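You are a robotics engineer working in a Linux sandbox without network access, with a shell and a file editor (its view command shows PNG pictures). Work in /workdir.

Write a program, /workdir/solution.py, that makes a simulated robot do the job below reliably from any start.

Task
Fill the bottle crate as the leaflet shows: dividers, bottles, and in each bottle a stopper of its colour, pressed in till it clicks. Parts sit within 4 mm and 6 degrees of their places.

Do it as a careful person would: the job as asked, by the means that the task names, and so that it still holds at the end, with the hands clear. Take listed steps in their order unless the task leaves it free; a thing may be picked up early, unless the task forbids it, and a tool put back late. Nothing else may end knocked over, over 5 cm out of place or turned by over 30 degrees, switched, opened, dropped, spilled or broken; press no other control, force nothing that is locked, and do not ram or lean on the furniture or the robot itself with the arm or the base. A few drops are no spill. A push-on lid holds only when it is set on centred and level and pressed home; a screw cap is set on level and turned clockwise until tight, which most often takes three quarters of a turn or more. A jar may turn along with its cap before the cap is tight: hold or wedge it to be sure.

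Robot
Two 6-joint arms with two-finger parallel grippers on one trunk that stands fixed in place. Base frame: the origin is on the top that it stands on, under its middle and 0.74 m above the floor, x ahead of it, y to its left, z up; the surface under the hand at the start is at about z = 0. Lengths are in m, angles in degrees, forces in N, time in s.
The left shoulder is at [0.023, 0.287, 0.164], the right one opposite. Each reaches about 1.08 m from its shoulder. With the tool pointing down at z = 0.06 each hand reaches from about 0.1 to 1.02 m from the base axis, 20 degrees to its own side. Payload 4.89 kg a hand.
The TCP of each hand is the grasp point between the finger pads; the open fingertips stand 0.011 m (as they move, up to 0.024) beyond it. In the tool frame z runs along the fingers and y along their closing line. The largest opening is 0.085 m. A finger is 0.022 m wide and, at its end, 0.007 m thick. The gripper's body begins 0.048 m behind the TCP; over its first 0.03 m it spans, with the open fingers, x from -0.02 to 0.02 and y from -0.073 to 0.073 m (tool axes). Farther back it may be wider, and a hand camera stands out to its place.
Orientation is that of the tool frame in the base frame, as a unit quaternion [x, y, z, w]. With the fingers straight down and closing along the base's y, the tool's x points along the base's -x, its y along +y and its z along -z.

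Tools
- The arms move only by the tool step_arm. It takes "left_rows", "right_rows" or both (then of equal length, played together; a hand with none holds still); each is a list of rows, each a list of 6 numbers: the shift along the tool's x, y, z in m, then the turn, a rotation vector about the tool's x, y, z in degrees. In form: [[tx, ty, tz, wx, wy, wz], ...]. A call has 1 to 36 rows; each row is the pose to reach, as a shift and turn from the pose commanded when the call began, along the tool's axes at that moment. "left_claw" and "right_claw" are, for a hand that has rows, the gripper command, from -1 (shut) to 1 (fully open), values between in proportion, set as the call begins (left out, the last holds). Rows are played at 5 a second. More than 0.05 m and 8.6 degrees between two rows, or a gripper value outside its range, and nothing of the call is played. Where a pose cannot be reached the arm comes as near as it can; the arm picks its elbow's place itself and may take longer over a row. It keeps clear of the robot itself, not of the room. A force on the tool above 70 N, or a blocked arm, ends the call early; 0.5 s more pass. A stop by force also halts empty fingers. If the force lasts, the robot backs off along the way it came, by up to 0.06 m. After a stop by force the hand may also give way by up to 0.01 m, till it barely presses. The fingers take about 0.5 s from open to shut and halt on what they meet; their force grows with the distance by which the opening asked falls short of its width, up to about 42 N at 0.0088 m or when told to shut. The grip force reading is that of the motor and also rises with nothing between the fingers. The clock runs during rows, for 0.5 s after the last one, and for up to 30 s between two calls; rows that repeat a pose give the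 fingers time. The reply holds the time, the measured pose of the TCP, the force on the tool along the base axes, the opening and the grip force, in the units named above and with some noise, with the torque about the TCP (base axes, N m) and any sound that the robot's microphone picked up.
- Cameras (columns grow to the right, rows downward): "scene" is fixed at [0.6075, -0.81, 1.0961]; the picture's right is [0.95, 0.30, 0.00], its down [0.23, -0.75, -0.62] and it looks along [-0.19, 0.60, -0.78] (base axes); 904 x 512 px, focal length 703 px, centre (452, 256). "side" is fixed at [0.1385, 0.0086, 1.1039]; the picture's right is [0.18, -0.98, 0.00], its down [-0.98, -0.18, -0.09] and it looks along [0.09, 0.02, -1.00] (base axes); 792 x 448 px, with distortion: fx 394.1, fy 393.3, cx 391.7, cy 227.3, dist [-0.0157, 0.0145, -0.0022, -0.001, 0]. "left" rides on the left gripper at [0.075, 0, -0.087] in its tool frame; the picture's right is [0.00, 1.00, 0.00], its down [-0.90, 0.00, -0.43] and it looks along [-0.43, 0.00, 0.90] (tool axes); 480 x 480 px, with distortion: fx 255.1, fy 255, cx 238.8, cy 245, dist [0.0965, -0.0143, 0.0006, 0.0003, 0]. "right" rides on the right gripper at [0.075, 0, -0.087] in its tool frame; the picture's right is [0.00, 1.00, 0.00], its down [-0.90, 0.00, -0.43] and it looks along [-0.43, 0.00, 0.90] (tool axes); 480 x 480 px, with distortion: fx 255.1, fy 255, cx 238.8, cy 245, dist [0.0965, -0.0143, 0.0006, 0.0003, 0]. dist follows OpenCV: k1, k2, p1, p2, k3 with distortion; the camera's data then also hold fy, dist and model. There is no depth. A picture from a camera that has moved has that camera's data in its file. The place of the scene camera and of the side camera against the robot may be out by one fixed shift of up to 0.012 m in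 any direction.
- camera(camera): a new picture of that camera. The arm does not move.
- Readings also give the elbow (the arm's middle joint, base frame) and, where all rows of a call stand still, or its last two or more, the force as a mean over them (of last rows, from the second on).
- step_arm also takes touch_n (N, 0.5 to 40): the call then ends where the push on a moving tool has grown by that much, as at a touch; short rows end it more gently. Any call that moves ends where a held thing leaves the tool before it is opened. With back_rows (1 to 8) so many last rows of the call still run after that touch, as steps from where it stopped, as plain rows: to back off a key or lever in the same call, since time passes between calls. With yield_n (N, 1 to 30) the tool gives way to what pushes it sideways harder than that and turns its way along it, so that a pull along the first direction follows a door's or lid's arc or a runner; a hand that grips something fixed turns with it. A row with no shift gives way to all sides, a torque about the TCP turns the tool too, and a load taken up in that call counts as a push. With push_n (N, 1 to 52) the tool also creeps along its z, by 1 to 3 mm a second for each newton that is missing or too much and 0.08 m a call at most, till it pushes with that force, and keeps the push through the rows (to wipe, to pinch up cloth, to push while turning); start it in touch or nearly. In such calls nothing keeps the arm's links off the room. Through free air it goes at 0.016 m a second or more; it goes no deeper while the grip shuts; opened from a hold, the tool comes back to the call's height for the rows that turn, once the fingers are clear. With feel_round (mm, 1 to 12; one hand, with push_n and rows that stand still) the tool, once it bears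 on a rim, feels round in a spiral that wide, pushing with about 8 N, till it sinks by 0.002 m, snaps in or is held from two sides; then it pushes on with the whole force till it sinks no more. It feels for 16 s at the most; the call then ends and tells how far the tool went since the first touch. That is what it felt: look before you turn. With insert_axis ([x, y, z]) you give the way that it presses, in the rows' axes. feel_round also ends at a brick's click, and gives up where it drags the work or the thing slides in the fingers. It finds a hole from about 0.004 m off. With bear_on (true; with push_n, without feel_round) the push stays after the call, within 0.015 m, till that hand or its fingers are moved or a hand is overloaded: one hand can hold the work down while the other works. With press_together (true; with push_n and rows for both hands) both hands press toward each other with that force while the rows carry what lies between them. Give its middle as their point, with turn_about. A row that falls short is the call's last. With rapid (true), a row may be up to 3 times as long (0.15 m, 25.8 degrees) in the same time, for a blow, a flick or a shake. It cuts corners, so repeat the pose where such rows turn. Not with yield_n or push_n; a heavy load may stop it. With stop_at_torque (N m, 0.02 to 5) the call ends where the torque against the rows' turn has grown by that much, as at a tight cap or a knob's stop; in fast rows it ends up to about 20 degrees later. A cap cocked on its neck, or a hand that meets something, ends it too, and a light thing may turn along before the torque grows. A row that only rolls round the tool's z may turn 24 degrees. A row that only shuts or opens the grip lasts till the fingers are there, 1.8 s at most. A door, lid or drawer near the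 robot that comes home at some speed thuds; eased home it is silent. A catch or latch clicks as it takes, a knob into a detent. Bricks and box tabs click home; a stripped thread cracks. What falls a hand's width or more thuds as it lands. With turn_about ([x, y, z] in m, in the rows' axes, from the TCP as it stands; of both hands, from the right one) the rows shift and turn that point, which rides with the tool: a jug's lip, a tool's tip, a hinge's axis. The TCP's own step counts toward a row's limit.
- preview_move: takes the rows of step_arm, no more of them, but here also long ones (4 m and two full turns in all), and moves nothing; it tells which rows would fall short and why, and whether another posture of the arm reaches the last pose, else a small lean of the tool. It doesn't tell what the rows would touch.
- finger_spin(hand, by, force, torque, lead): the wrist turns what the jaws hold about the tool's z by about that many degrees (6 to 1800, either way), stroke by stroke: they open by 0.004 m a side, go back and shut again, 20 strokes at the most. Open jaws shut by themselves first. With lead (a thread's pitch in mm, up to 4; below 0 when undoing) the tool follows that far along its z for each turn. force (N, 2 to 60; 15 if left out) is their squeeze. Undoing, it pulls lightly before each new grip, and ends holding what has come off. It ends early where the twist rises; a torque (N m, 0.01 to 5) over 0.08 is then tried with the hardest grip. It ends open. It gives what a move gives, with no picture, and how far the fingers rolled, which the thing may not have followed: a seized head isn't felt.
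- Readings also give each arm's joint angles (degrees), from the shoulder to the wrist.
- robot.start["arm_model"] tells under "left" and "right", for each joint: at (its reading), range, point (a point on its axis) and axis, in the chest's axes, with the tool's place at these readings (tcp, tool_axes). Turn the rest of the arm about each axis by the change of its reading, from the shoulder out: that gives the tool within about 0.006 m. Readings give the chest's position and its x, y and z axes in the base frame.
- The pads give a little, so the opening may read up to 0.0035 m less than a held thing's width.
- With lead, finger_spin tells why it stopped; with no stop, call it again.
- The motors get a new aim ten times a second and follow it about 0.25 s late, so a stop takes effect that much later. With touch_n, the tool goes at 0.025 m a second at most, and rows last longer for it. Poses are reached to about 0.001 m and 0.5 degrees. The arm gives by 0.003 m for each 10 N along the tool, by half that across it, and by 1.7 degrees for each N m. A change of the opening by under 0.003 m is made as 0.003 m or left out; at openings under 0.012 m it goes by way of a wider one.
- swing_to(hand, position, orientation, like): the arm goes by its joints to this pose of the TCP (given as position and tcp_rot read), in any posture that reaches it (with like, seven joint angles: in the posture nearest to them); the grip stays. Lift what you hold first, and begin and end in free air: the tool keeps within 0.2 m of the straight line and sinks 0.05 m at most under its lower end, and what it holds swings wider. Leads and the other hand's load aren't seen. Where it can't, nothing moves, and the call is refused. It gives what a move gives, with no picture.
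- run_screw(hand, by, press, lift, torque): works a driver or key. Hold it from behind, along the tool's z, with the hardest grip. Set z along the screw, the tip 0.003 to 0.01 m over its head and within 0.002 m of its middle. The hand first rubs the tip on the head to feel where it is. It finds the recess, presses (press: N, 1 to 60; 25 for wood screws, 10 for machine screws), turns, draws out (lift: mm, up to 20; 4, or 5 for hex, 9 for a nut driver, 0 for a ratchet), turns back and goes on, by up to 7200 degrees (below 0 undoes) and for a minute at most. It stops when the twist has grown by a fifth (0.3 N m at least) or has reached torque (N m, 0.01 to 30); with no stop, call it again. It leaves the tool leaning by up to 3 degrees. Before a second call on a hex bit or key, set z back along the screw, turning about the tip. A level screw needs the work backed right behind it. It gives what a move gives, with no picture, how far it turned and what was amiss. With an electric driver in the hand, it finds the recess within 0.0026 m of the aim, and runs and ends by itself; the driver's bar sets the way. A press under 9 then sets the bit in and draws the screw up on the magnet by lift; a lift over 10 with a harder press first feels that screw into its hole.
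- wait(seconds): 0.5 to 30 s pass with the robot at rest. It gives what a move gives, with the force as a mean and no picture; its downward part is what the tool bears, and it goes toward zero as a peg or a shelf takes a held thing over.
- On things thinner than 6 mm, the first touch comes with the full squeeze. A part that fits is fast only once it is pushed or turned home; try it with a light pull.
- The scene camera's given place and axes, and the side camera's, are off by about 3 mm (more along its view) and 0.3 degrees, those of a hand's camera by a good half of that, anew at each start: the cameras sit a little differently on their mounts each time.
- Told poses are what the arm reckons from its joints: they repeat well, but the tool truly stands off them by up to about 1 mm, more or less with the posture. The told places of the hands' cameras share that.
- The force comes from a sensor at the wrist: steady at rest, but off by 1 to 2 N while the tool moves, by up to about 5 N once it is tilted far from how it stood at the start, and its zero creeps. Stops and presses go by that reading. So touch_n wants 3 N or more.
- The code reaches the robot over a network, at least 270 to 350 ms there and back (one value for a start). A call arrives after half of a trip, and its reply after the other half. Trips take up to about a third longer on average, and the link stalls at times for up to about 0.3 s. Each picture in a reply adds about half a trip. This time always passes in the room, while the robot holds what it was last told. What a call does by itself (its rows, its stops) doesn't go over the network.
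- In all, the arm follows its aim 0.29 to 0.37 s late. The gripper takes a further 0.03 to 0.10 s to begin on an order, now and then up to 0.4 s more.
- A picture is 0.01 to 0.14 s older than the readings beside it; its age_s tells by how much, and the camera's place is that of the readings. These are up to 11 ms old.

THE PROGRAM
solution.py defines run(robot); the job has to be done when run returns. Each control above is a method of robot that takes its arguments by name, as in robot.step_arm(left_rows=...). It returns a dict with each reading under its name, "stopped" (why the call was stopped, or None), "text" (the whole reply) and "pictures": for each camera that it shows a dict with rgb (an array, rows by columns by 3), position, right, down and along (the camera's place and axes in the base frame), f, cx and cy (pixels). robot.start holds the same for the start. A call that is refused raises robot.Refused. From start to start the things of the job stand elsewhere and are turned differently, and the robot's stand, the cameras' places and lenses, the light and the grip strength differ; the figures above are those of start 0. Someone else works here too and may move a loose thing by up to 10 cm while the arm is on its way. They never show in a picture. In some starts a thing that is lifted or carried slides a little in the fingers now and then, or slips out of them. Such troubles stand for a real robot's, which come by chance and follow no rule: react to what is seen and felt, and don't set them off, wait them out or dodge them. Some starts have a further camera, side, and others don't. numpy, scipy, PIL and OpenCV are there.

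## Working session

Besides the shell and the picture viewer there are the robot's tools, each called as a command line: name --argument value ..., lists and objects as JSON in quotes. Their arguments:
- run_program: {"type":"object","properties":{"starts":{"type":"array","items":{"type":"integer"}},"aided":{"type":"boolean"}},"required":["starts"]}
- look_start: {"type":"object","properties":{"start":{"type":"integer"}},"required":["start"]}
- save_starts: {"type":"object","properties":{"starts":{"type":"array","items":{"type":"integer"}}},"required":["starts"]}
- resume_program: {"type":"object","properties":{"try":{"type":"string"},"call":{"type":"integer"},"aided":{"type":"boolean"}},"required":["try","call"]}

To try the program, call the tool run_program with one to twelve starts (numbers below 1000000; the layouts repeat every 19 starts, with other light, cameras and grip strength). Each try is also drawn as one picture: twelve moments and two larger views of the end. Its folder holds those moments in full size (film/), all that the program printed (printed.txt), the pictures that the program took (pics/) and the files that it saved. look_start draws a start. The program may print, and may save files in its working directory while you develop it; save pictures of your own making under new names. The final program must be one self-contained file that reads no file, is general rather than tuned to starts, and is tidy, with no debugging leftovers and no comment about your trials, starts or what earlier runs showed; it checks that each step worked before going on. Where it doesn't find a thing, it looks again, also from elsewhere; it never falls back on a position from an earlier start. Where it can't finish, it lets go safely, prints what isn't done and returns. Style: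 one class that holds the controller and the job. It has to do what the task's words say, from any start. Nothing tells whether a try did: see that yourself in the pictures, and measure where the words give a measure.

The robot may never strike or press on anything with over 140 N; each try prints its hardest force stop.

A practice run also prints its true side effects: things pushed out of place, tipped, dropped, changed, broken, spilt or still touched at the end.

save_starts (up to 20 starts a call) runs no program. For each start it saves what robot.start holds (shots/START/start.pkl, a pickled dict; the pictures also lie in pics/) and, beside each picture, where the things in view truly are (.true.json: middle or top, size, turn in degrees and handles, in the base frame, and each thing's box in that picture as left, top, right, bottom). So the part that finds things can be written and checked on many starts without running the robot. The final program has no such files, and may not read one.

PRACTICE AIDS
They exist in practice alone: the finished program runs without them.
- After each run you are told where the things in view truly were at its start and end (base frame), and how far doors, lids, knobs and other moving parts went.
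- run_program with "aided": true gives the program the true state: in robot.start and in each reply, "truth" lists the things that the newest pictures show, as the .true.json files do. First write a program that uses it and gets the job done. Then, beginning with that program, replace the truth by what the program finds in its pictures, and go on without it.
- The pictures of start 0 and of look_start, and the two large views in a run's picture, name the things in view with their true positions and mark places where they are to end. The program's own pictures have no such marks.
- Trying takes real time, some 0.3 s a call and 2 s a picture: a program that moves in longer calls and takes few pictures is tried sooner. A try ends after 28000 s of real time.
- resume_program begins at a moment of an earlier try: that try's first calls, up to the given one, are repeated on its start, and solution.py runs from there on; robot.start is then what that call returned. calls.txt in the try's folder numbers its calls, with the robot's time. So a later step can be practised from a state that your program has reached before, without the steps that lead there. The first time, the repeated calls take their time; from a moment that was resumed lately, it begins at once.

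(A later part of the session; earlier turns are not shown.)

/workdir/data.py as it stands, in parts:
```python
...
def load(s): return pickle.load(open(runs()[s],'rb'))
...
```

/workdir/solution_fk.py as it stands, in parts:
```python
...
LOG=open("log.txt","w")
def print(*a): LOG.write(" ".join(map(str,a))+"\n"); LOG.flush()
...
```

run_program --starts '[19,20,21,22,23,24,25,26,27,28]' --aided true

```text
start 19: the program ran to its end; ended at 700 s after 329 calls; force stops 0; side effects: none; picture: runs/023_start19/film.png
truly, at the start (base frame, m): slotted divider middle [0.569, -0.204, 0.044], turned -28.0 degrees; slotted divider middle [0.543, -0.254, 0.044], turned -28.0 degrees; cream liqueur bottle middle [0.354, 0.149, 0.075], turned -31.0 degrees; cream liqueur bottle middle [0.482, 0.241, 0.075], turned -45.0 degrees; red liqueur bottle middle [0.185, 0.103, 0.075], turned 0.0 degrees; red liqueur bottle middle [0.518, -0.087, 0.075], turned 8.0 degrees; green liqueur bottle middle [0.096, 0.117, 0.075], turned 156.0 degrees; green liqueur bottle middle [0.196, 0.394, 0.075], turned 75.0 degrees; cream stopper middle [0.161, -0.057, 0.015], turned 79.0 degrees; cream stopper middle [0.157, -0.165, 0.015], turned -65.0 degrees; red stopper middle [0.362, -0.148, 0.015], turned -15.0 degrees; red stopper middle [0.28, -0.414, 0.013], turned 177.0 degrees; green stopper middle [0.434, -0.353, 0.015], turned -148.0 degrees; green stopper middle [0.136, -0.109, 0.015], turned -95.0 degrees; leaflet middle [0.674, 0.11, 0.133], turned -90.0 degrees; divider rack middle [0.556, -0.229, 0.013], turned -28.0 degrees
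truly, at the end (base frame, m): slotted divider middle [0.358, 0.021, 0.04], turned 0.0 degrees; slotted divider middle [0.357, -0.041, 0.04], turned 0.0 degrees; cream liqueur bottle middle [0.389, 0.052, 0.083], turned -44.0 degrees; cream liqueur bottle middle [0.328, 0.052, 0.083], turned -41.0 degrees; red liqueur bottle middle [0.388, -0.01, 0.083], turned -61.0 degrees; red liqueur bottle middle [0.326, -0.011, 0.083], turned 16.0 degrees; green liqueur bottle middle [0.39, -0.073, 0.083], turned 119.0 degrees; green liqueur bottle middle [0.326, -0.071, 0.083], turned 39.0 degrees; cream stopper middle [0.389, 0.052, 0.159], turned 61.0 degrees; cream stopper middle [0.328, 0.052, 0.159], turned -11.0 degrees; red stopper middle [0.388, -0.01, 0.159], turned 29.0 degrees; red stopper middle [0.326, -0.011, 0.159], turned -59.0 degrees; green stopper middle [0.39, -0.073, 0.159], turned -81.0 degrees; green stopper middle [0.326, -0.071, 0.159], turned -58.0 degrees; bottle crate middle [0.358, -0.01, 0.035], turned -90.0 degrees; divider rack middle [0.556, -0.229, 0.013], turned -28.0 degrees

start 20: the program ran to its end; ended at 708 s after 335 calls; force stops 0; side effects: none; picture: runs/023_start20/film.png
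truly, at the start (base frame, m): slotted divider middle [0.523, -0.112, 0.044], turned -5.0 degrees; slotted divider middle [0.519, -0.168, 0.044], turned -5.0 degrees; cream liqueur bottle middle [0.208, -0.076, 0.075], turned -72.0 degrees; cream liqueur bottle middle [0.235, 0.33, 0.075], turned 3.0 degrees; red liqueur bottle middle [0.419, 0.319, 0.075], turned 69.0 degrees; red liqueur bottle middle [0.178, 0.382, 0.075], turned 176.0 degrees; green liqueur bottle middle [0.324, 0.29, 0.075], turned -178.0 degrees; green liqueur bottle middle [0.217, 0.147, 0.075], turned 85.0 degrees; cream stopper middle [0.385, -0.059, 0.015], turned -160.0 degrees; cream stopper middle [0.52, -0.259, 0.015], turned -161.0 degrees; red stopper middle [0.213, 0.021, 0.015], turned 131.0 degrees; red stopper middle [0.609, -0.033, 0.015], turned -74.0 degrees; green stopper middle [0.099, -0.113, 0.015], turned -15.0 degrees; green stopper middle [0.486, 0.109, 0.015], turned 135.0 degrees; leaflet middle [0.636, 0.218, 0.133], turned -85.0 degrees; divider rack middle [0.521, -0.14, 0.013], turned -5.0 degrees
truly, at the end (base frame, m): slotted divider middle [0.36, 0.122, 0.04], turned 0.0 degrees; slotted divider middle [0.36, 0.06, 0.04], turned 0.0 degrees; cream liqueur bottle middle [0.39, 0.154, 0.083], turned -28.0 degrees; cream liqueur bottle middle [0.328, 0.152, 0.083], turned -17.0 degrees; red liqueur bottle middle [0.39, 0.092, 0.083], turned 45.0 degrees; red liqueur bottle middle [0.329, 0.091, 0.083], turned 152.0 degrees; green liqueur bottle middle [0.33, 0.029, 0.083], turned 170.0 degrees; green liqueur bottle middle [0.392, 0.029, 0.083], turned 58.0 degrees; cream stopper middle [0.328, 0.152, 0.159], turned 172.0 degrees; cream stopper middle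 [0.39, 0.154, 0.159], turned -119.0 degrees; red stopper middle [0.39, 0.092, 0.159], turned 135.0 degrees; red stopper middle [0.329, 0.091, 0.159], turned -46.0 degrees; green stopper middle [0.33, 0.029, 0.159], turned 64.0 degrees; green stopper middle [0.392, 0.029, 0.159], turned 111.0 degrees; bottle crate middle [0.36, 0.091, 0.035], turned -90.0 degrees; stopper block middle [0.314, -0.185, 0.01], turned -90.0 degrees

start 21: the program ran to its end; ended at 783 s after 372 calls; force stops 0; side effects: none; picture: runs/023_start21/film.png
truly, at the start (base frame, m): slotted divider middle [0.532, -0.09, 0.044], turned -2.0 degrees; slotted divider middle [0.531, -0.146, 0.044], turned -2.0 degrees; cream liqueur bottle middle [0.201, 0.105, 0.075], turned 86.0 degrees; cream liqueur bottle middle [0.423, 0.243, 0.075], turned -111.0 degrees; red liqueur bottle middle [0.209, 0.356, 0.075], turned -27.0 degrees; red liqueur bottle middle [0.445, 0.53, 0.075], turned 70.0 degrees; green liqueur bottle middle [0.176, 0.22, 0.075], turned 125.0 degrees; green liqueur bottle middle [0.469, 0.358, 0.075], turned -144.0 degrees; cream stopper middle [0.199, 0.011, 0.015], turned 6.0 degrees; cream stopper middle [0.095, -0.129, 0.015], turned 172.0 degrees; red stopper middle [0.614, -0.216, 0.015], turned -141.0 degrees; red stopper middle [0.483, -0.036, 0.015], turned -89.0 degrees; green stopper middle [0.43, -0.25, 0.013], turned 106.0 degrees; green stopper middle [0.266, -0.065, 0.015], turned 41.0 degrees; leaflet middle [0.674, 0.21, 0.133], turned -90.0 degrees; divider rack middle [0.531, -0.118, 0.013], turned -2.0 degrees
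truly, at the end (base frame, m): slotted divider middle [0.358, 0.121, 0.04], turned 0.0 degrees; slotted divider middle [0.358, 0.059, 0.04], turned 0.0 degrees; cream liqueur bottle middle [0.387, 0.151, 0.083], turned 70.0 degrees; cream liqueur bottle middle [0.327, 0.153, 0.083], turned -110.0 degrees; red liqueur bottle middle [0.389, 0.089, 0.083], turned -82.0 degrees; red liqueur bottle middle [0.328, 0.09, 0.083], turned 42.0 degrees; green liqueur bottle middle [0.39, 0.026, 0.083], turned 116.0 degrees; green liqueur bottle middle [0.327, 0.027, 0.083], turned 144.0 degrees; cream stopper middle [0.387, 0.151, 0.159], turned 103.0 degrees; cream stopper middle [0.327, 0.153, 0.159], turned -113.0 degrees; red stopper middle [0.389, 0.089, 0.159], turned -143.0 degrees; red stopper middle [0.328, 0.09, 0.159], turned -64.0 degrees; green stopper middle [0.327, 0.027, 0.159], turned 160.0 degrees; green stopper middle [0.39, 0.026, 0.159], turned 65.0 degrees; bottle crate middle [0.358, 0.09, 0.035], turned -90.0 degrees; stopper block middle [0.34, -0.206, 0.01], turned -81.0 degrees

start 22: the program ran to its end; ended at 714 s after 340 calls; force stops 0; side effects: none; picture: runs/023_start22/film.png
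truly, at the start (base frame, m): slotted divider middle [0.415, -0.205, 0.044], turned 9.0 degrees; slotted divider middle [0.424, -0.261, 0.044], turned 9.0 degrees; cream liqueur bottle middle [0.332, 0.193, 0.075], turned 10.0 degrees; cream liqueur bottle middle [0.398, 0.319, 0.075], turned 125.0 degrees; red liqueur bottle middle [0.188, -0.002, 0.075], turned -19.0 degrees; red liqueur bottle middle [0.5, 0.101, 0.075], turned 72.0 degrees; green liqueur bottle middle [0.218, 0.11, 0.075], turned 38.0 degrees; green liqueur bottle middle [0.207, 0.3, 0.075], turned -61.0 degrees; cream stopper middle [0.337, -0.333, 0.015], turned 99.0 degrees; cream stopper middle [0.385, -0.478, 0.015], turned -125.0 degrees; red stopper middle [0.342, -0.184, 0.015], turned -169.0 degrees; red stopper middle [0.155, -0.069, 0.015], turned 5.0 degrees; green stopper middle [0.2, -0.388, 0.015], turned -123.0 degrees; green stopper middle [0.483, -0.109, 0.015], turned -160.0 degrees; leaflet middle [0.648, 0.144, 0.133], turned -91.0 degrees; bottle crate middle [0.36, -0.01, 0.035], turned -90.0 degrees
truly, at the end (base frame, m): slotted divider middle [0.365, 0.02, 0.04], turned 0.0 degrees; slotted divider middle [0.365, -0.042, 0.04], turned 0.0 degrees; cream liqueur bottle middle [0.398, 0.051, 0.083], turned -3.0 degrees; cream liqueur bottle middle [0.335, 0.05, 0.083], turned 82.0 degrees; red liqueur bottle middle [0.397, -0.013, 0.083], turned 37.0 degrees; red liqueur bottle middle [0.335, -0.01, 0.083], turned 56.0 degrees; green liqueur bottle middle [0.397, -0.074, 0.083], turned 43.0 degrees; green liqueur bottle middle [0.334, -0.073, 0.083], turned -118.0 degrees; cream stopper middle [0.335, 0.05, 0.159], turned 111.0 degrees; cream stopper middle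 [0.398, 0.051, 0.159], turned -74.0 degrees; red stopper middle [0.335, -0.01, 0.159], turned 106.0 degrees; red stopper middle [0.397, -0.013, 0.159], turned 35.0 degrees; green stopper middle [0.334, -0.073, 0.159], turned -113.0 degrees; green stopper middle [0.397, -0.074, 0.159], turned -134.0 degrees; bottle crate middle [0.365, -0.011, 0.035], turned -90.0 degrees; divider rack middle [0.42, -0.234, 0.013], turned 9.0 degrees

start 23: the program ran to its end; ended at 1092 s after 503 calls; force stops 0; side effects: none; picture: runs/023_start23/film.png
truly, at the start (base frame, m): slotted divider middle [0.528, -0.208, 0.044], turned -31.0 degrees; slotted divider middle [0.499, -0.256, 0.044], turned -31.0 degrees; cream liqueur bottle middle [0.269, 0.092, 0.075], turned 120.0 degrees; cream liqueur bottle middle [0.259, 0.324, 0.075], turned -70.0 degrees; red liqueur bottle middle [0.192, 0.194, 0.075], turned -164.0 degrees; red liqueur bottle middle [0.438, 0.023, 0.075], turned 69.0 degrees; green liqueur bottle middle [0.167, 0.062, 0.075], turned -145.0 degrees; green liqueur bottle middle [0.389, 0.149, 0.075], turned -64.0 degrees; cream stopper middle [0.016, -0.124, 0.015], turned -173.0 degrees; cream stopper middle [0.476, -0.05, 0.015], turned -23.0 degrees; red stopper middle [0.123, -0.059, 0.015], turned 2.0 degrees; red stopper middle [0.405, -0.375, 0.015], turned 117.0 degrees; green stopper middle [0.374, -0.238, 0.015], turned -119.0 degrees; green stopper middle [0.149, -0.325, 0.015], turned -97.0 degrees; leaflet middle [0.619, 0.125, 0.133], turned -89.0 degrees; divider rack middle [0.514, -0.232, 0.013], turned -31.0 degrees
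truly, at the end (base frame, m): slotted divider middle [0.309, -0.029, 0.04], turned 0.0 degrees; slotted divider middle [0.309, -0.091, 0.04], turned 0.0 degrees; cream liqueur bottle middle [0.339, 0.003, 0.083], turned 103.0 degrees; cream liqueur bottle middle [0.279, 0.002, 0.083], turned -86.0 degrees; red liqueur bottle middle [0.277, -0.059, 0.083], turned 163.0 degrees; red liqueur bottle middle [0.34, -0.059, 0.083], turned 32.0 degrees; green liqueur bottle middle [0.341, -0.121, 0.083], turned -176.0 degrees; green liqueur bottle middle [0.278, -0.121, 0.083], turned -73.0 degrees; cream stopper middle [0.339, 0.003, 0.159], turned -87.0 degrees; cream stopper middle [0.279, 0.002, 0.159], turned 91.0 degrees; red stopper middle [0.277, -0.059, 0.159], turned 35.0 degrees; red stopper middle [0.34, -0.059, 0.159], turned -171.0 degrees; green stopper middle [0.341, -0.121, 0.159], turned -113.0 degrees; green stopper middle [0.278, -0.121, 0.159], turned -88.0 degrees; bottle crate middle [0.309, -0.06, 0.035], turned -90.0 degrees

start 24: the program ran to its end; ended at 935 s after 424 calls; force stops 0; side effects: none; picture: runs/023_start24/film.png
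truly, at the start (base frame, m): slotted divider middle [0.486, -0.009, 0.044], turned -11.0 degrees; slotted divider middle [0.476, -0.064, 0.044], turned -11.0 degrees; cream liqueur bottle middle [0.364, 0.39, 0.075], turned 64.0 degrees; cream liqueur bottle middle [0.354, 0.579, 0.075], turned 93.0 degrees; red liqueur bottle middle [0.505, 0.426, 0.075], turned 169.0 degrees; red liqueur bottle middle [0.207, 0.612, 0.075], turned 30.0 degrees; green liqueur bottle middle [0.327, 0.483, 0.075], turned 71.0 degrees; green liqueur bottle middle [0.446, 0.547, 0.075], turned 138.0 degrees; cream stopper middle [0.196, -0.125, 0.015], turned -36.0 degrees; cream stopper middle [0.144, 0.158, 0.015], turned 93.0 degrees; red stopper middle [0.483, -0.167, 0.015], turned -87.0 degrees; red stopper middle [0.236, 0.202, 0.015], turned -153.0 degrees; green stopper middle [0.484, 0.121, 0.015], turned 5.0 degrees; green stopper middle [0.35, 0.041, 0.015], turned 24.0 degrees; divider rack middle [0.481, -0.036, 0.013], turned -11.0 degrees; bottle crate middle [0.36, 0.19, 0.035], turned -90.0 degrees
truly, at the end (base frame, m): slotted divider middle [0.357, 0.22, 0.04], turned 0.0 degrees; slotted divider middle [0.356, 0.158, 0.04], turned 1.0 degrees; cream liqueur bottle middle [0.387, 0.25, 0.083], turned 63.0 degrees; cream liqueur bottle middle [0.323, 0.251, 0.083], turned 36.0 degrees; red liqueur bottle middle [0.387, 0.189, 0.083], turned 141.0 degrees; red liqueur bottle middle [0.324, 0.187, 0.083], turned -78.0 degrees; green liqueur bottle middle [0.324, 0.125, 0.083], turned -2.0 degrees; green liqueur bottle middle [0.387, 0.127, 0.083], turned 80.0 degrees; cream stopper middle [0.387, 0.25, 0.159], turned 6.0 degrees; cream stopper middle [0.323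, 0.251, 0.159], turned 116.0 degrees; red stopper middle [0.387, 0.189, 0.159], turned -40.0 degrees; red stopper middle [0.324, 0.187, 0.159], turned -124.0 degrees; green stopper middle [0.324, 0.125, 0.159], turned 174.0 degrees; green stopper middle [0.387, 0.127, 0.159], turned 71.0 degrees; stopper block middle [0.314, -0.085, 0.01], turned -90.0 degrees; bottle crate middle [0.357, 0.189, 0.035], turned -90.0 degrees

start 25: the program ran to its end; ended at 706 s after 343 calls; force stops 0; side effects: none; picture: runs/023_start25/film.png
truly, at the start (base frame, m): slotted divider middle [0.469, -0.241, 0.044], turned -1.0 degrees; slotted divider middle [0.468, -0.297, 0.044], turned -1.0 degrees; cream liqueur bottle middle [0.451, 0.023, 0.075], turned 23.0 degrees; cream liqueur bottle middle [0.364, 0.107, 0.075], turned 115.0 degrees; red liqueur bottle middle [0.257, 0.2, 0.075], turned -90.0 degrees; red liqueur bottle middle [0.424, 0.305, 0.075], turned 136.0 degrees; green liqueur bottle middle [0.218, 0.279, 0.075], turned 162.0 degrees; green liqueur bottle middle [0.155, -0.034, 0.075], turned 8.0 degrees; cream stopper middle [0.218, -0.504, 0.015], turned 51.0 degrees; cream stopper middle [0.46, -0.051, 0.015], turned -83.0 degrees; red stopper middle [0.399, -0.396, 0.015], turned -75.0 degrees; red stopper middle [0.111, -0.278, 0.015], turned 30.0 degrees; green stopper middle [0.084, -0.182, 0.015], turned -126.0 degrees; green stopper middle [0.364, -0.325, 0.015], turned -129.0 degrees; leaflet middle [0.608, 0.127, 0.133], turned -88.0 degrees; divider rack middle [0.469, -0.269, 0.013], turned -1.0 degrees
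truly, at the end (base frame, m): slotted divider middle [0.307, -0.03, 0.04], turned 0.0 degrees; slotted divider middle [0.307, -0.092, 0.04], turned 0.0 degrees; cream liqueur bottle middle [0.338, 0.001, 0.083], turned 12.0 degrees; cream liqueur bottle middle [0.276, 0.0, 0.083], turned 103.0 degrees; red liqueur bottle middle [0.338, -0.062, 0.083], turned -81.0 degrees; red liqueur bottle middle [0.276, -0.061, 0.083], turned 80.0 degrees; green liqueur bottle middle [0.277, -0.123, 0.083], turned 71.0 degrees; green liqueur bottle middle [0.339, -0.123, 0.083], turned 25.0 degrees; cream stopper middle [0.338, 0.001, 0.159], turned 54.0 degrees; cream stopper middle [0.276, 0.0, 0.159], turned -22.0 degrees; red stopper middle [0.338, -0.062, 0.159], turned -77.0 degrees; red stopper middle [0.276, -0.061, 0.159], turned 46.0 degrees; green stopper middle [0.339, -0.123, 0.159], turned -122.0 degrees; green stopper middle [0.277, -0.123, 0.159], turned -158.0 degrees; bottle crate middle [0.307, -0.061, 0.035], turned -90.0 degrees

start 26: the program ran to its end; ended at 789 s after 333 calls; force stops 0; side effects: none; picture: runs/023_start26/film.png
truly, at the start (base frame, m): slotted divider middle [0.487, -0.328, 0.044], turned -17.0 degrees; slotted divider middle [0.47, -0.382, 0.044], turned -17.0 degrees; cream liqueur bottle middle [0.378, 0.211, 0.075], turned -17.0 degrees; cream liqueur bottle middle [0.098, 0.083, 0.075], turned 113.0 degrees; red liqueur bottle middle [0.185, 0.053, 0.075], turned -30.0 degrees; red liqueur bottle middle [0.412, 0.052, 0.075], turned -105.0 degrees; green liqueur bottle middle [0.495, 0.024, 0.075], turned -174.0 degrees; green liqueur bottle middle [0.263, 0.26, 0.075], turned 98.0 degrees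; cream stopper middle [0.459, -0.457, 0.015], turned -138.0 degrees; cream stopper middle [0.485, -0.201, 0.015], turned 116.0 degrees; red stopper middle [0.336, -0.25, 0.015], turned 125.0 degrees; red stopper middle [0.447, -0.257, 0.015], turned 34.0 degrees; green stopper middle [0.155, -0.138, 0.015], turned -14.0 degrees; green stopper middle [0.265, -0.256, 0.015], turned 58.0 degrees; divider rack middle [0.478, -0.355, 0.013], turned -17.0 degrees; bottle crate middle [0.36, -0.11, 0.035], turned -90.0 degrees
truly, at the end (base frame, m): slotted divider middle [0.357, -0.08, 0.04], turned 0.0 degrees; slotted divider middle [0.356, -0.142, 0.04], turned 0.0 degrees; cream liqueur bottle middle [0.326, -0.049, 0.083], turned -29.0 degrees; cream liqueur bottle middle [0.387, -0.049, 0.083], turned 67.0 degrees; red liqueur bottle middle [0.326, -0.111, 0.083], turned -62.0 degrees; red liqueur bottle middle [0.387, -0.111, 0.083], turned -153.0 degrees; green liqueur bottle middle [0.386, -0.174, 0.083], turned 176.0 degrees; green liqueur bottle middle [0.325, -0.174, 0.083], turned 62.0 degrees; cream stopper middle [0.387, -0.049, 0.159], turned -97.0 degrees; cream stopper middle [0.326, -0.049, 0.159], turned -138.0 degrees; red stopper middle [0.326, -0.111, 0.159], turned 85.0 degrees; red stopper middle [0.387, -0.111, 0.159], turned 78.0 degrees; green stopper middle [0.386, -0.174, 0.159], turned -13.0 degrees; green stopper middle [0.325, -0.174, 0.159], turned -1.0 degrees; bottle crate middle [0.357, -0.111, 0.035], turned -90.0 degrees

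start 27: the program ran to its end; ended at 653 s after 321 calls; force stops 0; side effects: none; picture: runs/023_start27/film.png
truly, at the start (base frame, m): slotted divider middle [0.498, -0.196, 0.044], turned -2.0 degrees; slotted divider middle [0.496, -0.252, 0.044], turned -2.0 degrees; cream liqueur bottle middle [0.225, 0.37, 0.075], turned -14.0 degrees; cream liqueur bottle middle [0.288, 0.224, 0.075], turned -92.0 degrees; red liqueur bottle middle [0.521, 0.171, 0.075], turned 83.0 degrees; red liqueur bottle middle [0.501, -0.102, 0.075], turned -32.0 degrees; green liqueur bottle middle [0.213, 0.149, 0.075], turned -115.0 degrees; green liqueur bottle middle [0.424, 0.494, 0.075], turned -165.0 degrees; cream stopper middle [0.226, -0.397, 0.015], turned 91.0 degrees; cream stopper middle [0.138, -0.233, 0.015], turned 110.0 degrees; red stopper middle [0.534, -0.32, 0.015], turned -111.0 degrees; red stopper middle [0.191, -0.091, 0.015], turned 67.0 degrees; green stopper middle [0.048, -0.192, 0.015], turned -46.0 degrees; green stopper middle [0.25, -0.143, 0.015], turned 24.0 degrees; leaflet middle [0.661, 0.143, 0.133], turned -90.0 degrees; divider rack middle [0.497, -0.224, 0.013], turned -2.0 degrees
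truly, at the end (base frame, m): slotted divider middle [0.36, -0.042, 0.04], turned 0.0 degrees; slotted divider middle [0.36, 0.02, 0.04], turned 0.0 degrees; cream liqueur bottle middle [0.33, 0.05, 0.083], turned -35.0 degrees; cream liqueur bottle middle [0.391, 0.052, 0.083], turned -110.0 degrees; red liqueur bottle middle [0.331, -0.011, 0.083], turned 74.0 degrees; red liqueur bottle middle [0.392, -0.011, 0.083], turned -46.0 degrees; green liqueur bottle middle [0.392, -0.075, 0.083], turned -147.0 degrees; green liqueur bottle middle [0.33, -0.074, 0.083], turned 117.0 degrees; cream stopper middle [0.33, 0.05, 0.159], turned 124.0 degrees; cream stopper middle [0.391, 0.052, 0.159], turned 130.0 degrees; red stopper middle [0.331, -0.011, 0.159], turned -42.0 degrees; red stopper middle [0.392, -0.011, 0.159], turned 93.0 degrees; green stopper middle [0.392, -0.075, 0.159], turned -1.0 degrees; green stopper middle [0.33, -0.074, 0.159], turned 54.0 degrees; bottle crate middle [0.36, -0.011, 0.035], turned -90.0 degrees

start 28: the program ran to its end; ended at 728 s after 345 calls; force stops 0; side effects: none; picture: runs/023_start28/film.png
truly, at the start (base frame, m): slotted divider middle [0.563, -0.183, 0.044], turned 29.0 degrees; slotted divider middle [0.59, -0.232, 0.044], turned 29.0 degrees; cream liqueur bottle middle [0.162, -0.15, 0.075], turned -94.0 degrees; cream liqueur bottle middle [0.459, 0.362, 0.075], turned -156.0 degrees; red liqueur bottle middle [0.267, 0.269, 0.075], turned -49.0 degrees; red liqueur bottle middle [0.434, 0.247, 0.075], turned -76.0 degrees; green liqueur bottle middle [0.424, 0.17, 0.075], turned -179.0 degrees; green liqueur bottle middle [0.191, -0.043, 0.075], turned 130.0 degrees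; cream stopper middle [0.404, -0.161, 0.015], turned 113.0 degrees; cream stopper middle [0.282, -0.16, 0.015], turned -46.0 degrees; red stopper middle [0.489, -0.329, 0.015], turned -101.0 degrees; red stopper middle [0.112, -0.309, 0.015], turned 157.0 degrees; green stopper middle [0.552, -0.106, 0.015], turned 106.0 degrees; green stopper middle [0.198, -0.218, 0.015], turned -14.0 degrees; leaflet middle [0.631, 0.19, 0.133], turned -86.0 degrees; divider rack middle [0.576, -0.207, 0.013], turned 29.0 degrees
truly, at the end (base frame, m): slotted divider middle [0.36, 0.02, 0.04], turned 0.0 degrees; slotted divider middle [0.359, -0.042, 0.04], turned 0.0 degrees; cream liqueur bottle middle [0.39, 0.052, 0.083], turned -62.0 degrees; cream liqueur bottle middle [0.329, 0.051, 0.083], turned 152.0 degrees; red liqueur bottle middle [0.33, -0.011, 0.083], turned -90.0 degrees; red liqueur bottle middle [0.391, -0.011, 0.083], turned -69.0 degrees; green liqueur bottle middle [0.329, -0.072, 0.083], turned 152.0 degrees; green liqueur bottle middle [0.389, -0.073, 0.083], turned 142.0 degrees; cream stopper middle [0.329, 0.051, 0.159], turned -153.0 degrees; cream stopper middle [0.39, 0.052, 0.159], turned -9.0 degrees; red stopper middle [0.391, -0.011, 0.159], turned -30.0 degrees; red stopper middle [0.33, -0.011, 0.159], turned -178.0 degrees; green stopper middle [0.389, -0.073, 0.159], turned 119.0 degrees; green stopper middle [0.329, -0.072, 0.159], turned -2.0 degrees; bottle crate middle [0.359, -0.01, 0.035], turned -90.0 degrees
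```

```bash
cd /workdir; ./sumup 023; cat story
```

```text
== 023_start19 snaps 6 thuds 0 leant 0 puts 0 END t 699.4 cpu 56 The crate is filled.
== 023_start20 snaps 6 thuds 0 leant 0 puts 0 END t 707.3 cpu 65 The crate is filled.
== 023_start21 snaps 6 thuds 0 leant 0 puts 1 END t 783.0 cpu 66 The crate is filled.
      1    the stopper stopped 14 mm above its seat.
      2    the bottle does not show where it should be.
== 023_start22 snaps 6 thuds 0 leant 0 puts 1 END t 713.1 cpu 70 The crate is filled.
== 023_start23 snaps 6 thuds 1 leant 0 puts 1 END t 1092.3 cpu 119 The crate is filled.
      1    the stopper slipped out of the fingers.
     10    no stopper can be reached.
      1    the bottle does not show where it should be.
== 023_start24 snaps 6 thuds 0 leant 0 puts 1 END t 934.8 cpu 86 The crate is filled.
      1    the stopper does not show where it should be.
      1    the stopper stopped 7 mm above its seat.
      2    the stopper stopped 14 mm above its seat.
== 023_start25 snaps 6 thuds 0 leant 0 puts 1 END t 705.5 cpu 71 The crate is filled.
      1    the fingers did not close on the stopper.
      1    the stopper does not show where it should be.
== 023_start26 snaps 6 thuds 0 leant 0 puts 0 END t 788.5 cpu 165 The crate is filled.
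== 023_start27 snaps 6 thuds 0 leant 0 puts 0 END t 652.7 cpu 57 The crate is filled.
== 023_start28 snaps 6 thuds 0 leant 0 puts 1 END t 727.2 cpu 69 The crate is filled.
      1    the stopper does not show where it should be.
#!/bin/bash
# ./story RUNDIR [regex on STEP] : short account of troubled steps
awk -v pat="$2" '/^STEP/{buf=$2" "$3": "; t=0; on=($0~pat)} 
/^DROP/{buf=buf" DROP"$3$4$5; t=1} /^Trying/{s=$0; sub(/Trying again: (the )?/,"",s); if(s!~/slipped/||!d) buf=buf" !"s; t=1} /^  pick/{buf=buf" P"substr($2,1,1) ($3==k?"":substr($3,1,1)) $7} /^  put_down/{buf=buf" put"} /^  insert/{buf=buf" ins"} /^  press/{buf=buf" press"} /^  drag/{buf=buf" DRAG"}
/^RESULT/{if(t&&on) print buf" => "$NF; t=0} /^STEP/{} /^END|^CRASH|^Not done/{print}' $1/log.txt | sed -e 's/ out of the fingers//g' -e 's/ where it should be//g' -e 's/above its seat/above/g' -e 's/ on their way to the [a-z]*//g' | cut -c1-${3:-420}
```

```bash
cd /workdir && for s in 21 23 24; do ./story runs/023_start$s "" 700; done; cat > short <<'E'
#!/bin/bash
# ./short LOG from to
sed -n "$2,$3p" $1 | sed -e 's/ e \[.*\] F / F /; s/ T \[[^]]*\]//; s/head pan, tilt: [^|]*//; s/ TOUCH.*/ TOUCH/; s/_claw//; s/^ *//; s/hardest press[^|]*//' | cut -c1-${4:-170}
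E
chmod +x short; grep -n -E "STEP|Trying|put_down" runs/023_start21/log.txt | tail -14
```

```text
stopper green:  Pls32 ins !stopper stopped 14 mm above. ins !bottle does not show. ins !bottle does not show. put Pls17 Prs0 ins press => True
END t 783.0 cpu 66
stopper cream:  Prs0 ins !stopper slipped. Pls15 ins press => True
stopper cream:  DRAG !no stopper can be reached. DRAG !no stopper can be reached. DRAG !no stopper can be reached. DRAG !no stopper can be reached. DRAG !no stopper can be reached. DRAG !no stopper can be reached. DRAG !no stopper can be reached. DRAG !no stopper can be reached. Prs15 DRAG !no stopper can be reached. DRAG !no stopper can be reached. Prs13 put Prs45 ins !bottle does not show. ins press => True
END t 1092.3 cpu 119
stopper green:  Prs0 !stopper does not show. Prs0 Prs15 ins press => True
stopper green:  Prs17 Prs30 Prs15 Prs17 ins !stopper stopped 7 mm above. ins !stopper stopped 14 mm above. ins !stopper stopped 14 mm above. put Prs0 ins press => True
END t 934.8 cpu 86
134:STEP bottle red [0.0, 0.031] cpu 23
158:STEP bottle red [0.0, -0.031] cpu 26
182:STEP bottle green [0.062, 0.031] cpu 28
207:STEP bottle green [0.062, -0.031] cpu 33
230:STEP stopper cream [-0.062, 0.031] cpu 37
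259:STEP stopper cream [-0.062, -0.031] cpu 42
289:STEP stopper red [0.0, 0.031] cpu 46
319:STEP stopper red [0.0, -0.031] cpu 49
348:STEP stopper green [0.062, 0.031] cpu 53
377:STEP stopper green [0.062, -0.031] cpu 56
405:Trying again: the stopper stopped 14 mm above its seat.
411:Trying again: the bottle does not show where it should be.
417:Trying again: the bottle does not show where it should be.
419:  put_down
```

```bash
cd /workdir && ./short runs/023_start21/log.txt 377 450 190; python3 - <<'E'
import pickle
d=pickle.load(open('/workdir/runs/023_start21/shots.pkl','rb')); last=None
for i,s in enumerate(d['shots']):
    for t in s['truth']:
        if 'block' in t['name'] and (t['centre'],t['yaw'])!=last: last=(t['centre'],t['yaw']); print(i,s['n'],s['tag'],last)
E
```

```text
STEP stopper green [0.062, -0.031] cpu 56
#297 t639.9 l n17 {'left': 0.08} [0.473, -0.2396, 0.0785] F [0.7, 0.5, 2.3] w 0.0461 
pick left stopper [0.417, -0.254] lean 32 cost 1.75
#298 picture 48 left
measure stopper#76 True share 0.64 moved [1.7, -2.6, 0.0] err [1.1, -2.6, 0.5] tilt 62.0/62
#299 t642.9 l n1 {} [0.4649, -0.2392, 0.0644] F [0.9, 0.2, 2.0] w 0.0461 
#300 t645.5 l n8 {'touch_n': 5} [0.445, -0.2472, 0.0314] F [1.3, 0.5, 1.6] w 0.0461 
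#301 t647.2 l n3 {'left': -1.0} [0.445, -0.2472, 0.0313] F [1.1, 0.7, 1.6] w 0.0304 
#302 t648.8 l n3 {} [0.4448, -0.2468, 0.052] F [0.4, 0.0, 0.3] w 0.0304 
insert
#304 t653.0 l n14 {} [0.3218, 0.0192, 0.2454] F [-0.1, 0.1, -0.9] w 0.0304 
#305 picture 49 left
measure bottle#5 True share 0.91 moved [0.5, 0.6, 0.0] err [1.6, -1.4, -0.0] tilt 0.0/0
measure_load stopper [0.69, 0.84, 0.67, 0.46] change [1.2, -0.5, 9.0, 0.1, 0.9, -0.0] err [2.1, -1.3, 9.0] tilt 1.0/6
#306 t656.2 l n6 {} [0.3207, 0.0187, 0.1932] F [0.4, -0.9, -0.9] w 0.0304 
#307 t660.2 l n17 {'touch_n': 4} [0.3207, 0.0191, 0.1823] F [0.2, 0.6, 0.9] w 0.0299 stopped in row 16 (left) TOUCH
#308 t661.4 l n1 {} [0.3186, 0.0182, 0.1912] F [0.3, -0.3, -1.2] w 0.0299 
#309 t664.9 l n15 {'touch_n': 4} [0.3186, 0.0182, 0.1822] F [1.2, 0.0, 0.0] w 0.0299 stopped in row 13 (left) TOUCH
#310 t666.0 l n1 {} [0.3216, 0.0214, 0.1916] F [-0.7, -1.2, -0.7] w 0.0299 
#311 t669.5 l n14 {'touch_n': 4} [0.3222, 0.0202, 0.182] F [-0.6, -0.2, 0.1] w 0.0299 stopped in row 13 (left) TOUCH
#312 t670.7 l n1 {} [0.3215, 0.019, 0.1918] F [0.2, -0.6, -1.7] w 0.0299 
#313 t674.2 l n15 {'touch_n': 4} [0.3208, 0.0186, 0.1821] F [-0.7, 0.3, 0.4] w 0.0296 stopped in row 13 (left) TOUCH
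#314 t675.4 l n1 {} [0.3196, 0.0218, 0.1916] F [-0.4, -0.3, -0.7] w 0.0296 
#315 t679.0 l n15 {'touch_n': 4} [0.3199, 0.0204, 0.1824] F [0.5, -0.8, 0.5] w 0.0296 stopped in row 14 (left) TOUCH
#316 t680.2 l n1 {} [0.3172, 0.0184, 0.1914] F [0.6, -0.3, -0.9] w 0.0296 
#317 t683.6 l n14 {'touch_n': 4} [0.3179, 0.0175, 0.1823] F [0.5, 0.4, 1.4] w 0.0296 stopped in row 13 (left) TOUCH
#318 t684.8 l n1 {} [0.3228, 0.023, 0.1913] F [-0.6, -0.8, -0.6] w 0.0296 
#319 t688.0 l n14 {'touch_n': 4} [0.3229, 0.022, 0.1825] F [-0.8, -0.9, -0.1] w 0.0296 stopped in row 12 (left) TOUCH
Trying again: the stopper stopped 14 mm above its seat.
#320 t689.8 l n4 {} [0.3223, 0.0227, 0.2453] F [-0.2, -0.3, -1.2] w 0.0296 
insert
#322 t692.4 l n6 {} [0.3248, 0.017, 0.2354] F [-0.4, -0.9, -0.1] w 0.0296 
#323 picture 50 left
measure bottle#5 False share 0.00 moved [0.0, 0.0, 0.0] err [1.6, -1.4, -0.0] tilt 0.0/0
Trying again: the bottle does not show where it should be.
#324 t694.3 l n1 {} [0.3249, 0.017, 0.2356] F [-0.5, -1.0, -0.2] w 0.0296 
insert
#326 t697.9 l n11 {} [0.3186, 0.0244, 0.2355] F [0.1, -0.3, -1.7] w 0.0296 
#327 picture 51 left
measure bottle#5 False share 0.00 moved [0.0, 0.0, 0.0] err [1.6, -1.4, -0.0] tilt 0.0/0
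Trying again: the bottle does not show where it should be.
#328 t699.8 l n1 {} [0.3187, 0.0243, 0.2354] F [0.1, -0.3, -1.5] w 0.0296 
put_down
#330 t704.7 l n17 {} [0.151, 0.1168, 0.0681] F [0.0, 0.3, -0.5] w 0.0296 
#331 picture 52 left
measure_load stopper [0.87, 0.84, 0.86, 0.88] change [0.3, 0.2, 0.7, 0.0, 0.0, 0.0] err [1.8, -1.7, 9.5] tilt 0.3/2
#332 t706.8 l n1 {} [0.1506, 0.1169, 0.0518] F [0.5, -0.4, -1.2] w 0.0296 
#333 t709.8 l n16 {'touch_n': 4} [0.1505, 0.1174, 0.036] F [-0.4, -0.5, -0.5] w 0.0296 stopped in row 11 (left) TOUCH
#334 t711.5 l n3 {'left': 0.08} [0.1505, 0.1175, 0.036] F [-0.2, 0.0, -0.8] w 0.0464 
#335 t713.3 l n4 {} [0.125, 0.1039, 0.0833] F [0.0, 0.3, -1.3] w 0.0464 
#336 picture 53 left
measure stopper#76 True share 0.53 moved [-7.9, 18.1, 6.5] err [-1.2, 3.1, -1.5] tilt 62.0/0
#338 t720.0 l n15 {'left': 0.08} [0.1693, 0.1012, 0.086] F [-0.5, 0.0, 0.7] w 0.0464 
pick left stopper [0.152, 0.138] lean 17 cost 1.76
#339 picture 54 left
measure stopper#76 True share 0.56 moved [7.0, -17.2, -6.5] err [0.1, -2.1, 0.0] tilt 0.0/0
#342 t728.0 l n17 {} [0.0709, 0.2193, 0.6608] F [0.4, 0.2, -0.1] w 0.0464 
#344 t733.1 r n19 {'right': 0.08} [0.1593, 0.1236, 0.0973] F [1.0, 0.7, 0.9] w 0.0456 
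pick right stopper [0.159, 0.121] lean 0 cost 0.61
#345 picture 55 right
measure stopper#76 True share 0.86 moved [0.2, 0.8, 0.0] err [0.3, -1.3, 0.0] tilt 0.0/0
#346 t736.4 r n2 {} [0.1593, 0.1216, 0.0772] F [0.5, 0.1, 1.2] w 0.0456 
#347 t739.0 r n8 {'touch_n': 5} [0.1592, 0.1219, 0.0385] F [0.3, 0.0, 1.2] w 0.0456 
#348 t740.8 r n3 {'right': -1.0} [0.1592, 0.1218, 0.0388] F [0.3, -0.1, 1.7] w 0.0299 
#349 t742.1 r n2 {} [0.1592, 0.1215, 0.0581] F [0.7, -0.2, 0.6] w 0.0299 
insert
#351 t747.2 r n18 {} [0.3276, 0.0249, 0.2465] F [0.7, 0.5, -0.1] w 0.0299 
#352 picture 56 right
measure bottle#5 True share 0.81 moved [-1.3, 0.7, 0.0] err [0.3, -0.7, -0.0] tilt 0.0/0
measure_load stopper [0.84, 0.84, 0.83, 0.46] change [0.1, -0.0, -0.8, -0.0, 0.1, -0.0] err [1.6, -1.4, -1.4] tilt 0.2/0
#353 t750.2 r n5 {} [0.3266, 0.0257, 0.2053] F [0.5, 0.1, 1.1] w 0.0299 
#354 t754.6 r n17 {'touch_n': 4} [0.3271, 0.0265, 0.1891] F [0.8, -0.6, 1.2] w 0.0299 
#355 t755.8 r n1 {'touch_n': 5} [0.3269, 0.0265, 0.1885] F [1.1, -0.3, 0.7] w 0.0299 
#356 t758.3 r n11 {'touch_n': 5} [0.3274, 0.0265, 0.1845] F [1.0, -0.2, 1.9] w 0.0299 stopped in row 9 (right) TOUCH
0 3 divider None [-0.031, 0.0] ([0.34, -0.206, 0.01], -81.0)
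```

```bash
cd /workdir && grep -H "measure_load stopper" runs/01[68]_start*/log.txt runs/023_start*/log.txt | python3 -c "
import sys,re,numpy as np
n=0
for l in sys.stdin:
    m=re.search(r'runs/(\S+)/log.txt.*stopper (\[.*?\]|\S+ \S+) change (\[.*?\]) err (\[.*?\]) tilt (\S+)/(\d+)',l); n+=1
    if not m: print(l[:150].strip()); continue
    ch=np.array(eval(m[3])); er=np.array(eval(m[4]))
    if abs(ch[2])>2.2 or abs(er[2])>2.8 or int(m[6])>2 or np.abs(ch[3:]).max()>2: print(m[1],m[2],ch.tolist(),er.tolist(),m[5],m[6])
print(n)
"; grep -n -E "STEP|Trying|put_down" runs/023_start24/log.txt | tail -7; grep -n -E "STEP|put_down" runs/023_start23/log.txt | tail -8
```

```text
016_start1 share 0.78 [-0.1, -0.2, -2.6, 0.5, -0.5, -0.0] [1.9, 0.4, -0.4] 1.0 1
016_start10 share 0.89 [-0.3, 1.4, 2.7, 1.9, 0.5, -0.0] [1.4, 1.6, 2.2] 2.2 1
016_start3 share 0.79 [1.4, -1.9, 1.3, -2.1, -1.3, -0.0] [-1.1, 0.1, -2.7] 87.6 90
016_start3 share 0.88 [-0.0, -0.1, -2.3, 0.4, 1.0, 0.0] [1.9, -1.9, -1.5] 1.0 0
016_start6 share 0.86 [-0.0, 0.1, -2.5, 0.1, 1.4, 0.0] [-0.4, 2.3, -1.1] 1.5 0
016_start6 share 0.92 [0.6, -0.6, -2.7, -0.2, -0.4, -0.0] [-1.2, -2.3, -2.0] 0.3 0
016_start6 share 0.86 [2.8, -0.1, -1.2, -0.0, 0.2, 0.0] [2.5, 1.5, -2.4] 90.3 90
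016_start8 share 0.81 [-0.4, -0.2, -4.8, 0.4, -1.1, -0.0] [0.9, 0.0, -0.3] 0.7 0
016_start8 share 0.74 [2.5, -0.0, 1.8, 0.1, -3.0, -0.0] [0.5, -1.1, -1.3] 87.1 90
016_start9 share 0.91 [0.3, -0.3, -2.6, 0.4, 1.7, 0.0] [1.7, 1.4, -3.3] 1.5 0
016_start9 share 0.83 [-0.2, 0.9, -2.4, -0.6, -0.1, 0.0] [-0.5, -1.0, -1.7] 0.8 1
018_start11 [0.83, 0.86, 0.87, 0.52] [0.5, 0.2, -2.5, 0.0, -0.2, 0.0] [-0.7, 2.6, -0.3] 0.4 0
018_start11 [0.87, 0.89, 0.88, 0.41] [0.1, -0.4, -3.1, -0.1, -0.0, -0.0] [-1.0, -0.2, -1.2] 0.3 0
018_start12 [0.8, 0.8, 0.78, 0.48] [0.5, -0.4, 2.7, 0.0, -0.0, 0.0] [1.3, -1.2, 1.8] 0.3 2
018_start15 [0.8, 0.89, 0.89, 0.49] [0.6, 0.0, -2.3, -0.4, -2.3, 0.0] [2.1, 1.4, -1.7] 2.3 0
018_start17 [0.75, 0.87, 0.88, 0.44] [0.4, 0.3, -3.6, -1.1, 1.5, 0.0] [0.8, -1.4, -1.8] 2.1 1
023_start19 [0.77, 0.81, 0.83, 0.56] [-0.5, -0.1, -2.4, 0.2, -1.0, -0.0] [-1.5, 1.6, -0.1] 1.2 0
023_start19 [0.85, 0.9, 0.9, 0.62] [-0.2, -0.0, -3.4, 0.1, 1.3, 0.0] [2.2, 1.5, -1.7] 1.2 0
023_start20 [0.82, 0.86, 0.88, 0.43] [0.5, 0.1, -2.5, 0.2, -0.4, -0.0] [-0.7, 3.1, -0.5] 0.7 1
023_start21 [0.69, 0.84, 0.67, 0.46] [1.2, -0.5, 9.0, 0.1, 0.9, -0.0] [2.1, -1.3, 9.0] 1.0 6
023_start21 [0.87, 0.84, 0.86, 0.88] [0.3, 0.2, 0.7, 0.0, 0.0, 0.0] [1.8, -1.7, 9.5] 0.3 2
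023_start22 [0.77, 0.81, 0.84, 0.39] [2.6, 2.6, 0.8, 0.2, -0.0, 0.0] [0.4, 0.9, -1.4] 89.5 90
023_start23 [0.87, 0.92, 0.91, 0.68] [4.2, 0.2, 0.4, 0.0, 1.3, 0.0] [0.9, 0.9, -4.4] 91.5 92
023_start23 [0.86, 0.92, 0.92, 0.57] [-0.6, 0.6, -3.6, -0.7, -0.7, -0.0] [2.0, 1.1, -2.5] 1.0 0
023_start24 [0.67, 0.79, 0.76, 0.45] [-2.7, -0.0, 4.1, 0.1, 3.1, -0.0] [-0.1, -0.4, 3.4] 2.6 14
023_start24 [0.71, 0.94, 0.92, 0.5] [0.5, -0.0, 2.8, 0.0, -3.5, 0.0] [0.0, -0.8, 6.5] 3.2 6
023_start24 [0.72, 0.76, 0.8, 0.51] [-0.0, 0.0, 1.5, -0.0, -1.0, -0.0] [-1.5, -0.7, 8.3] 1.4 3
023_start24 [0.63, 0.67, 0.91, 0.88] [1.2, -0.0, -7.0, 0.0, 1.9, 0.0] [-0.6, -0.3, 1.5] 1.8 4
runs/023_start25/log.txt:  measure_load stopper [0.84, 0.87, 0.82, 0.51] change [-0.2, 0.3, 0.7, 0.3, 0.4, -0.0] notruth
023_start25 [0.74, 0.75, 0.42, 0.39] [0.8, -0.7, 0.9, -0.1, -0.1, 0.0] [-0.7, -1.2, -2.2] 90.1 90
023_start26 [0.79, 0.88, 0.85, 0.61] [-0.4, -0.6, -2.6, -2.0, 0.3, -0.0] [0.5, 2.2, -2.0] 2.2 1
023_start27 [0.9, 0.91, 0.91, 0.49] [-0.5, 0.8, -2.5, 0.3, 0.4, 0.0] [-0.2, -2.5, -0.2] 0.3 2
023_start28 [0.67, 0.81, 0.84, 0.83] [4.9, -0.2, 0.2, 0.0, -1.4, -0.0] [0.6, 0.3, -3.6] 88.6 90
023_start28 [0.84, 0.87, 0.87, 0.79] [-1.0, 0.0, 2.3, -0.1, 0.2, -0.0] [1.7, 0.4, 1.7] 0.2 0
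023_start28 [0.76, 0.82, 0.8, 0.57] [-0.3, -0.2, -2.0, 1.3, -0.8, -0.0] [0.3, 1.5, -2.9] 1.2 1
165
361:STEP stopper green [0.062, 0.031] cpu 55
368:Trying again: the stopper does not show where it should be.
403:STEP stopper green [0.062, -0.031] cpu 63
446:Trying again: the stopper stopped 7 mm above its seat.
467:Trying again: the stopper stopped 14 mm above its seat.
489:Trying again: the stopper stopped 14 mm above its seat.
491:  put_down
203:STEP bottle green [0.062, -0.031] cpu 32
226:STEP stopper cream [-0.062, 0.031] cpu 35
271:STEP stopper cream [-0.062, -0.031] cpu 44
426:  put_down
473:STEP stopper red [0.0, 0.031] cpu 105
503:STEP stopper red [0.0, -0.031] cpu 108
531:STEP stopper green [0.062, 0.031] cpu 111
559:STEP stopper green [0.062, -0.031] cpu 115
```

```bash
cd /workdir && ./short runs/023_start24/log.txt 403 446 190 | grep -v "n1 {}"; grep -n "Trying\|picture\|measure_load" runs/023_start24/log.txt | sed -n '/^44[6-9]/,$p' | head -9 | cut -c1-150
```

```text
STEP stopper green [0.062, -0.031] cpu 63
#312 t689.0 r n13 {'right': 0.08} [0.4923, 0.0637, 0.0848] F [-0.2, -0.1, 1.7] w 0.0461 
pick right stopper [0.504, 0.025] lean 17 cost 1.89
#313 picture 50 right
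measure stopper#1016 True share 0.71 moved [0.4, -4.8, 8.5] err [-0.6, -0.6, 0.0] tilt 90.0/76
#315 t701.4 r n28 {'right': 0.08} [0.49, 0.0745, 0.1548] F [1.2, 1.0, 2.0] w 0.0461 
#316 t703.8 r n7 {'right': 0.08} [0.489, 0.0761, 0.077] F [1.1, -0.2, 1.9] w 0.0461 
pick right stopper [0.504, 0.02] lean 30 cost 3.38
#317 picture 51 right
measure stopper#1016 True share 0.65 moved [2.5, -1.7, 0.0] err [0.3, -2.8, 0.0] tilt 90.0/76
#319 t714.6 r n5 {'right': 0.08} [0.4919, 0.0571, 0.0839] F [0.2, 0.2, 1.5] w 0.0461 
pick right stopper [0.507, 0.018] lean 15 cost 2.54
#320 picture 52 right
measure stopper#1016 True share 0.69 moved [-4.0, 3.1, -8.5] err [-1.1, -0.7, -1.5] tilt 62.0/76
#322 t719.1 r n4 {'right': 0.08} [0.4938, 0.0616, 0.0851] F [-0.2, -0.2, 1.8] w 0.0461 
pick right stopper [0.503, 0.021] lean 17 cost 2.14
#323 picture 53 right
measure stopper#1016 True share 0.67 moved [1.8, 1.3, -0.0] err [-0.4, 0.3, -1.5] tilt 62.0/76
#325 t724.9 r n8 {'touch_n': 5} [0.497, 0.0466, 0.0322] F [0.7, 0.8, 1.8] w 0.0461 
#326 t726.6 r n3 {'right': -1.0} [0.497, 0.0466, 0.0324] F [0.6, 0.7, 2.2] w 0.0301 
#327 t728.2 r n3 {} [0.4968, 0.0463, 0.0529] F [0.6, 0.1, 0.9] w 0.0301 
insert
#329 t735.0 r n27 {} [0.3184, 0.1139, 0.2416] F [-0.9, 0.1, -0.5] w 0.0301 
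#330 picture 54 right
measure bottle#4 True share 0.87 moved [0.2, 0.3, 0.0] err [-0.9, -0.5, 0.0] tilt 0.0/0
measure_load stopper [0.67, 0.79, 0.76, 0.45] change [-2.7, -0.0, 4.1, 0.1, 3.1, -0.0] err [-0.1, -0.4, 3.4] tilt 2.6/14
#331 t738.0 r n5 {} [0.3187, 0.1152, 0.1956] F [-1.7, -0.2, 0.4] w 0.0301 
#332 t742.5 r n17 {'touch_n': 4} [0.3193, 0.1151, 0.182] F [-1.4, 1.5, 0.1] w 0.0301 stopped in row 17 (right) TOUCH
#334 t745.8 r n14 {'touch_n': 4} [0.3168, 0.1122, 0.1906] F [-2.1, -0.1, 0.5] w 0.0301 stopped in row 6 (right) TOUCH
#336 t750.7 r n14 {'touch_n': 4} [0.32, 0.1169, 0.1814] F [-1.5, -1.0, 0.8] w 0.0301 stopped in row 14 (right) TOUCH
#338 t754.6 r n14 {'touch_n': 4} [0.3204, 0.1139, 0.1872] F [-1.6, -0.1, -0.3] w 0.0301 stopped in row 9 (right) TOUCH
#340 t757.9 r n14 {'touch_n': 4} [0.3171, 0.1144, 0.1903] F [-2.0, -0.3, 0.1] w 0.0301 stopped in row 6 (right) TOUCH
#342 t761.0 r n14 {'touch_n': 4} [0.3163, 0.1114, 0.1909] F [-1.0, 0.3, 0.3] w 0.0301 stopped in row 6 (right) TOUCH
#344 t766.1 r n14 {'touch_n': 4} [0.3206, 0.1182, 0.1812] F [-1.1, 0.3, 0.7] w 0.0301 stopped in row 14 (right) TOUCH
#345 t767.3 r n1 {'touch_n': 5} [0.3205, 0.118, 0.1803] F [-2.1, 0.3, 3.3] w 0.0301 
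#346 t769.3 r n11 {'touch_n': 5} [0.3206, 0.118, 0.18] F [-2.1, -1.5, 2.9] w 0.0301 stopped in row 6 (right) TOUCH
Trying again: the stopper stopped 7 mm above its seat.
446:Trying again: the stopper stopped 7 mm above its seat.
450:    #350 picture 55 right
452:  measure_load stopper [0.71, 0.94, 0.92, 0.5] change [0.5, -0.0, 2.8, 0.0, -3.5, 0.0] err [0.0, -0.8, 6.5] tilt 3.2/6
467:Trying again: the stopper stopped 14 mm above its seat.
472:    #369 picture 56 right
474:  measure_load stopper [0.72, 0.76, 0.8, 0.51] change [-0.0, 0.0, 1.5, -0.0, -1.0, -0.0] err [-1.5, -0.7, 8.3] tilt 1.4/3
489:Trying again: the stopper stopped 14 mm above its seat.
494:    #389 picture 57 right
495:  measure_load stopper [0.63, 0.67, 0.91, 0.88] change [1.2, -0.0, -7.0, 0.0, 1.9, 0.0] err [-0.6, -0.3, 1.5] tilt 1.8/4
```

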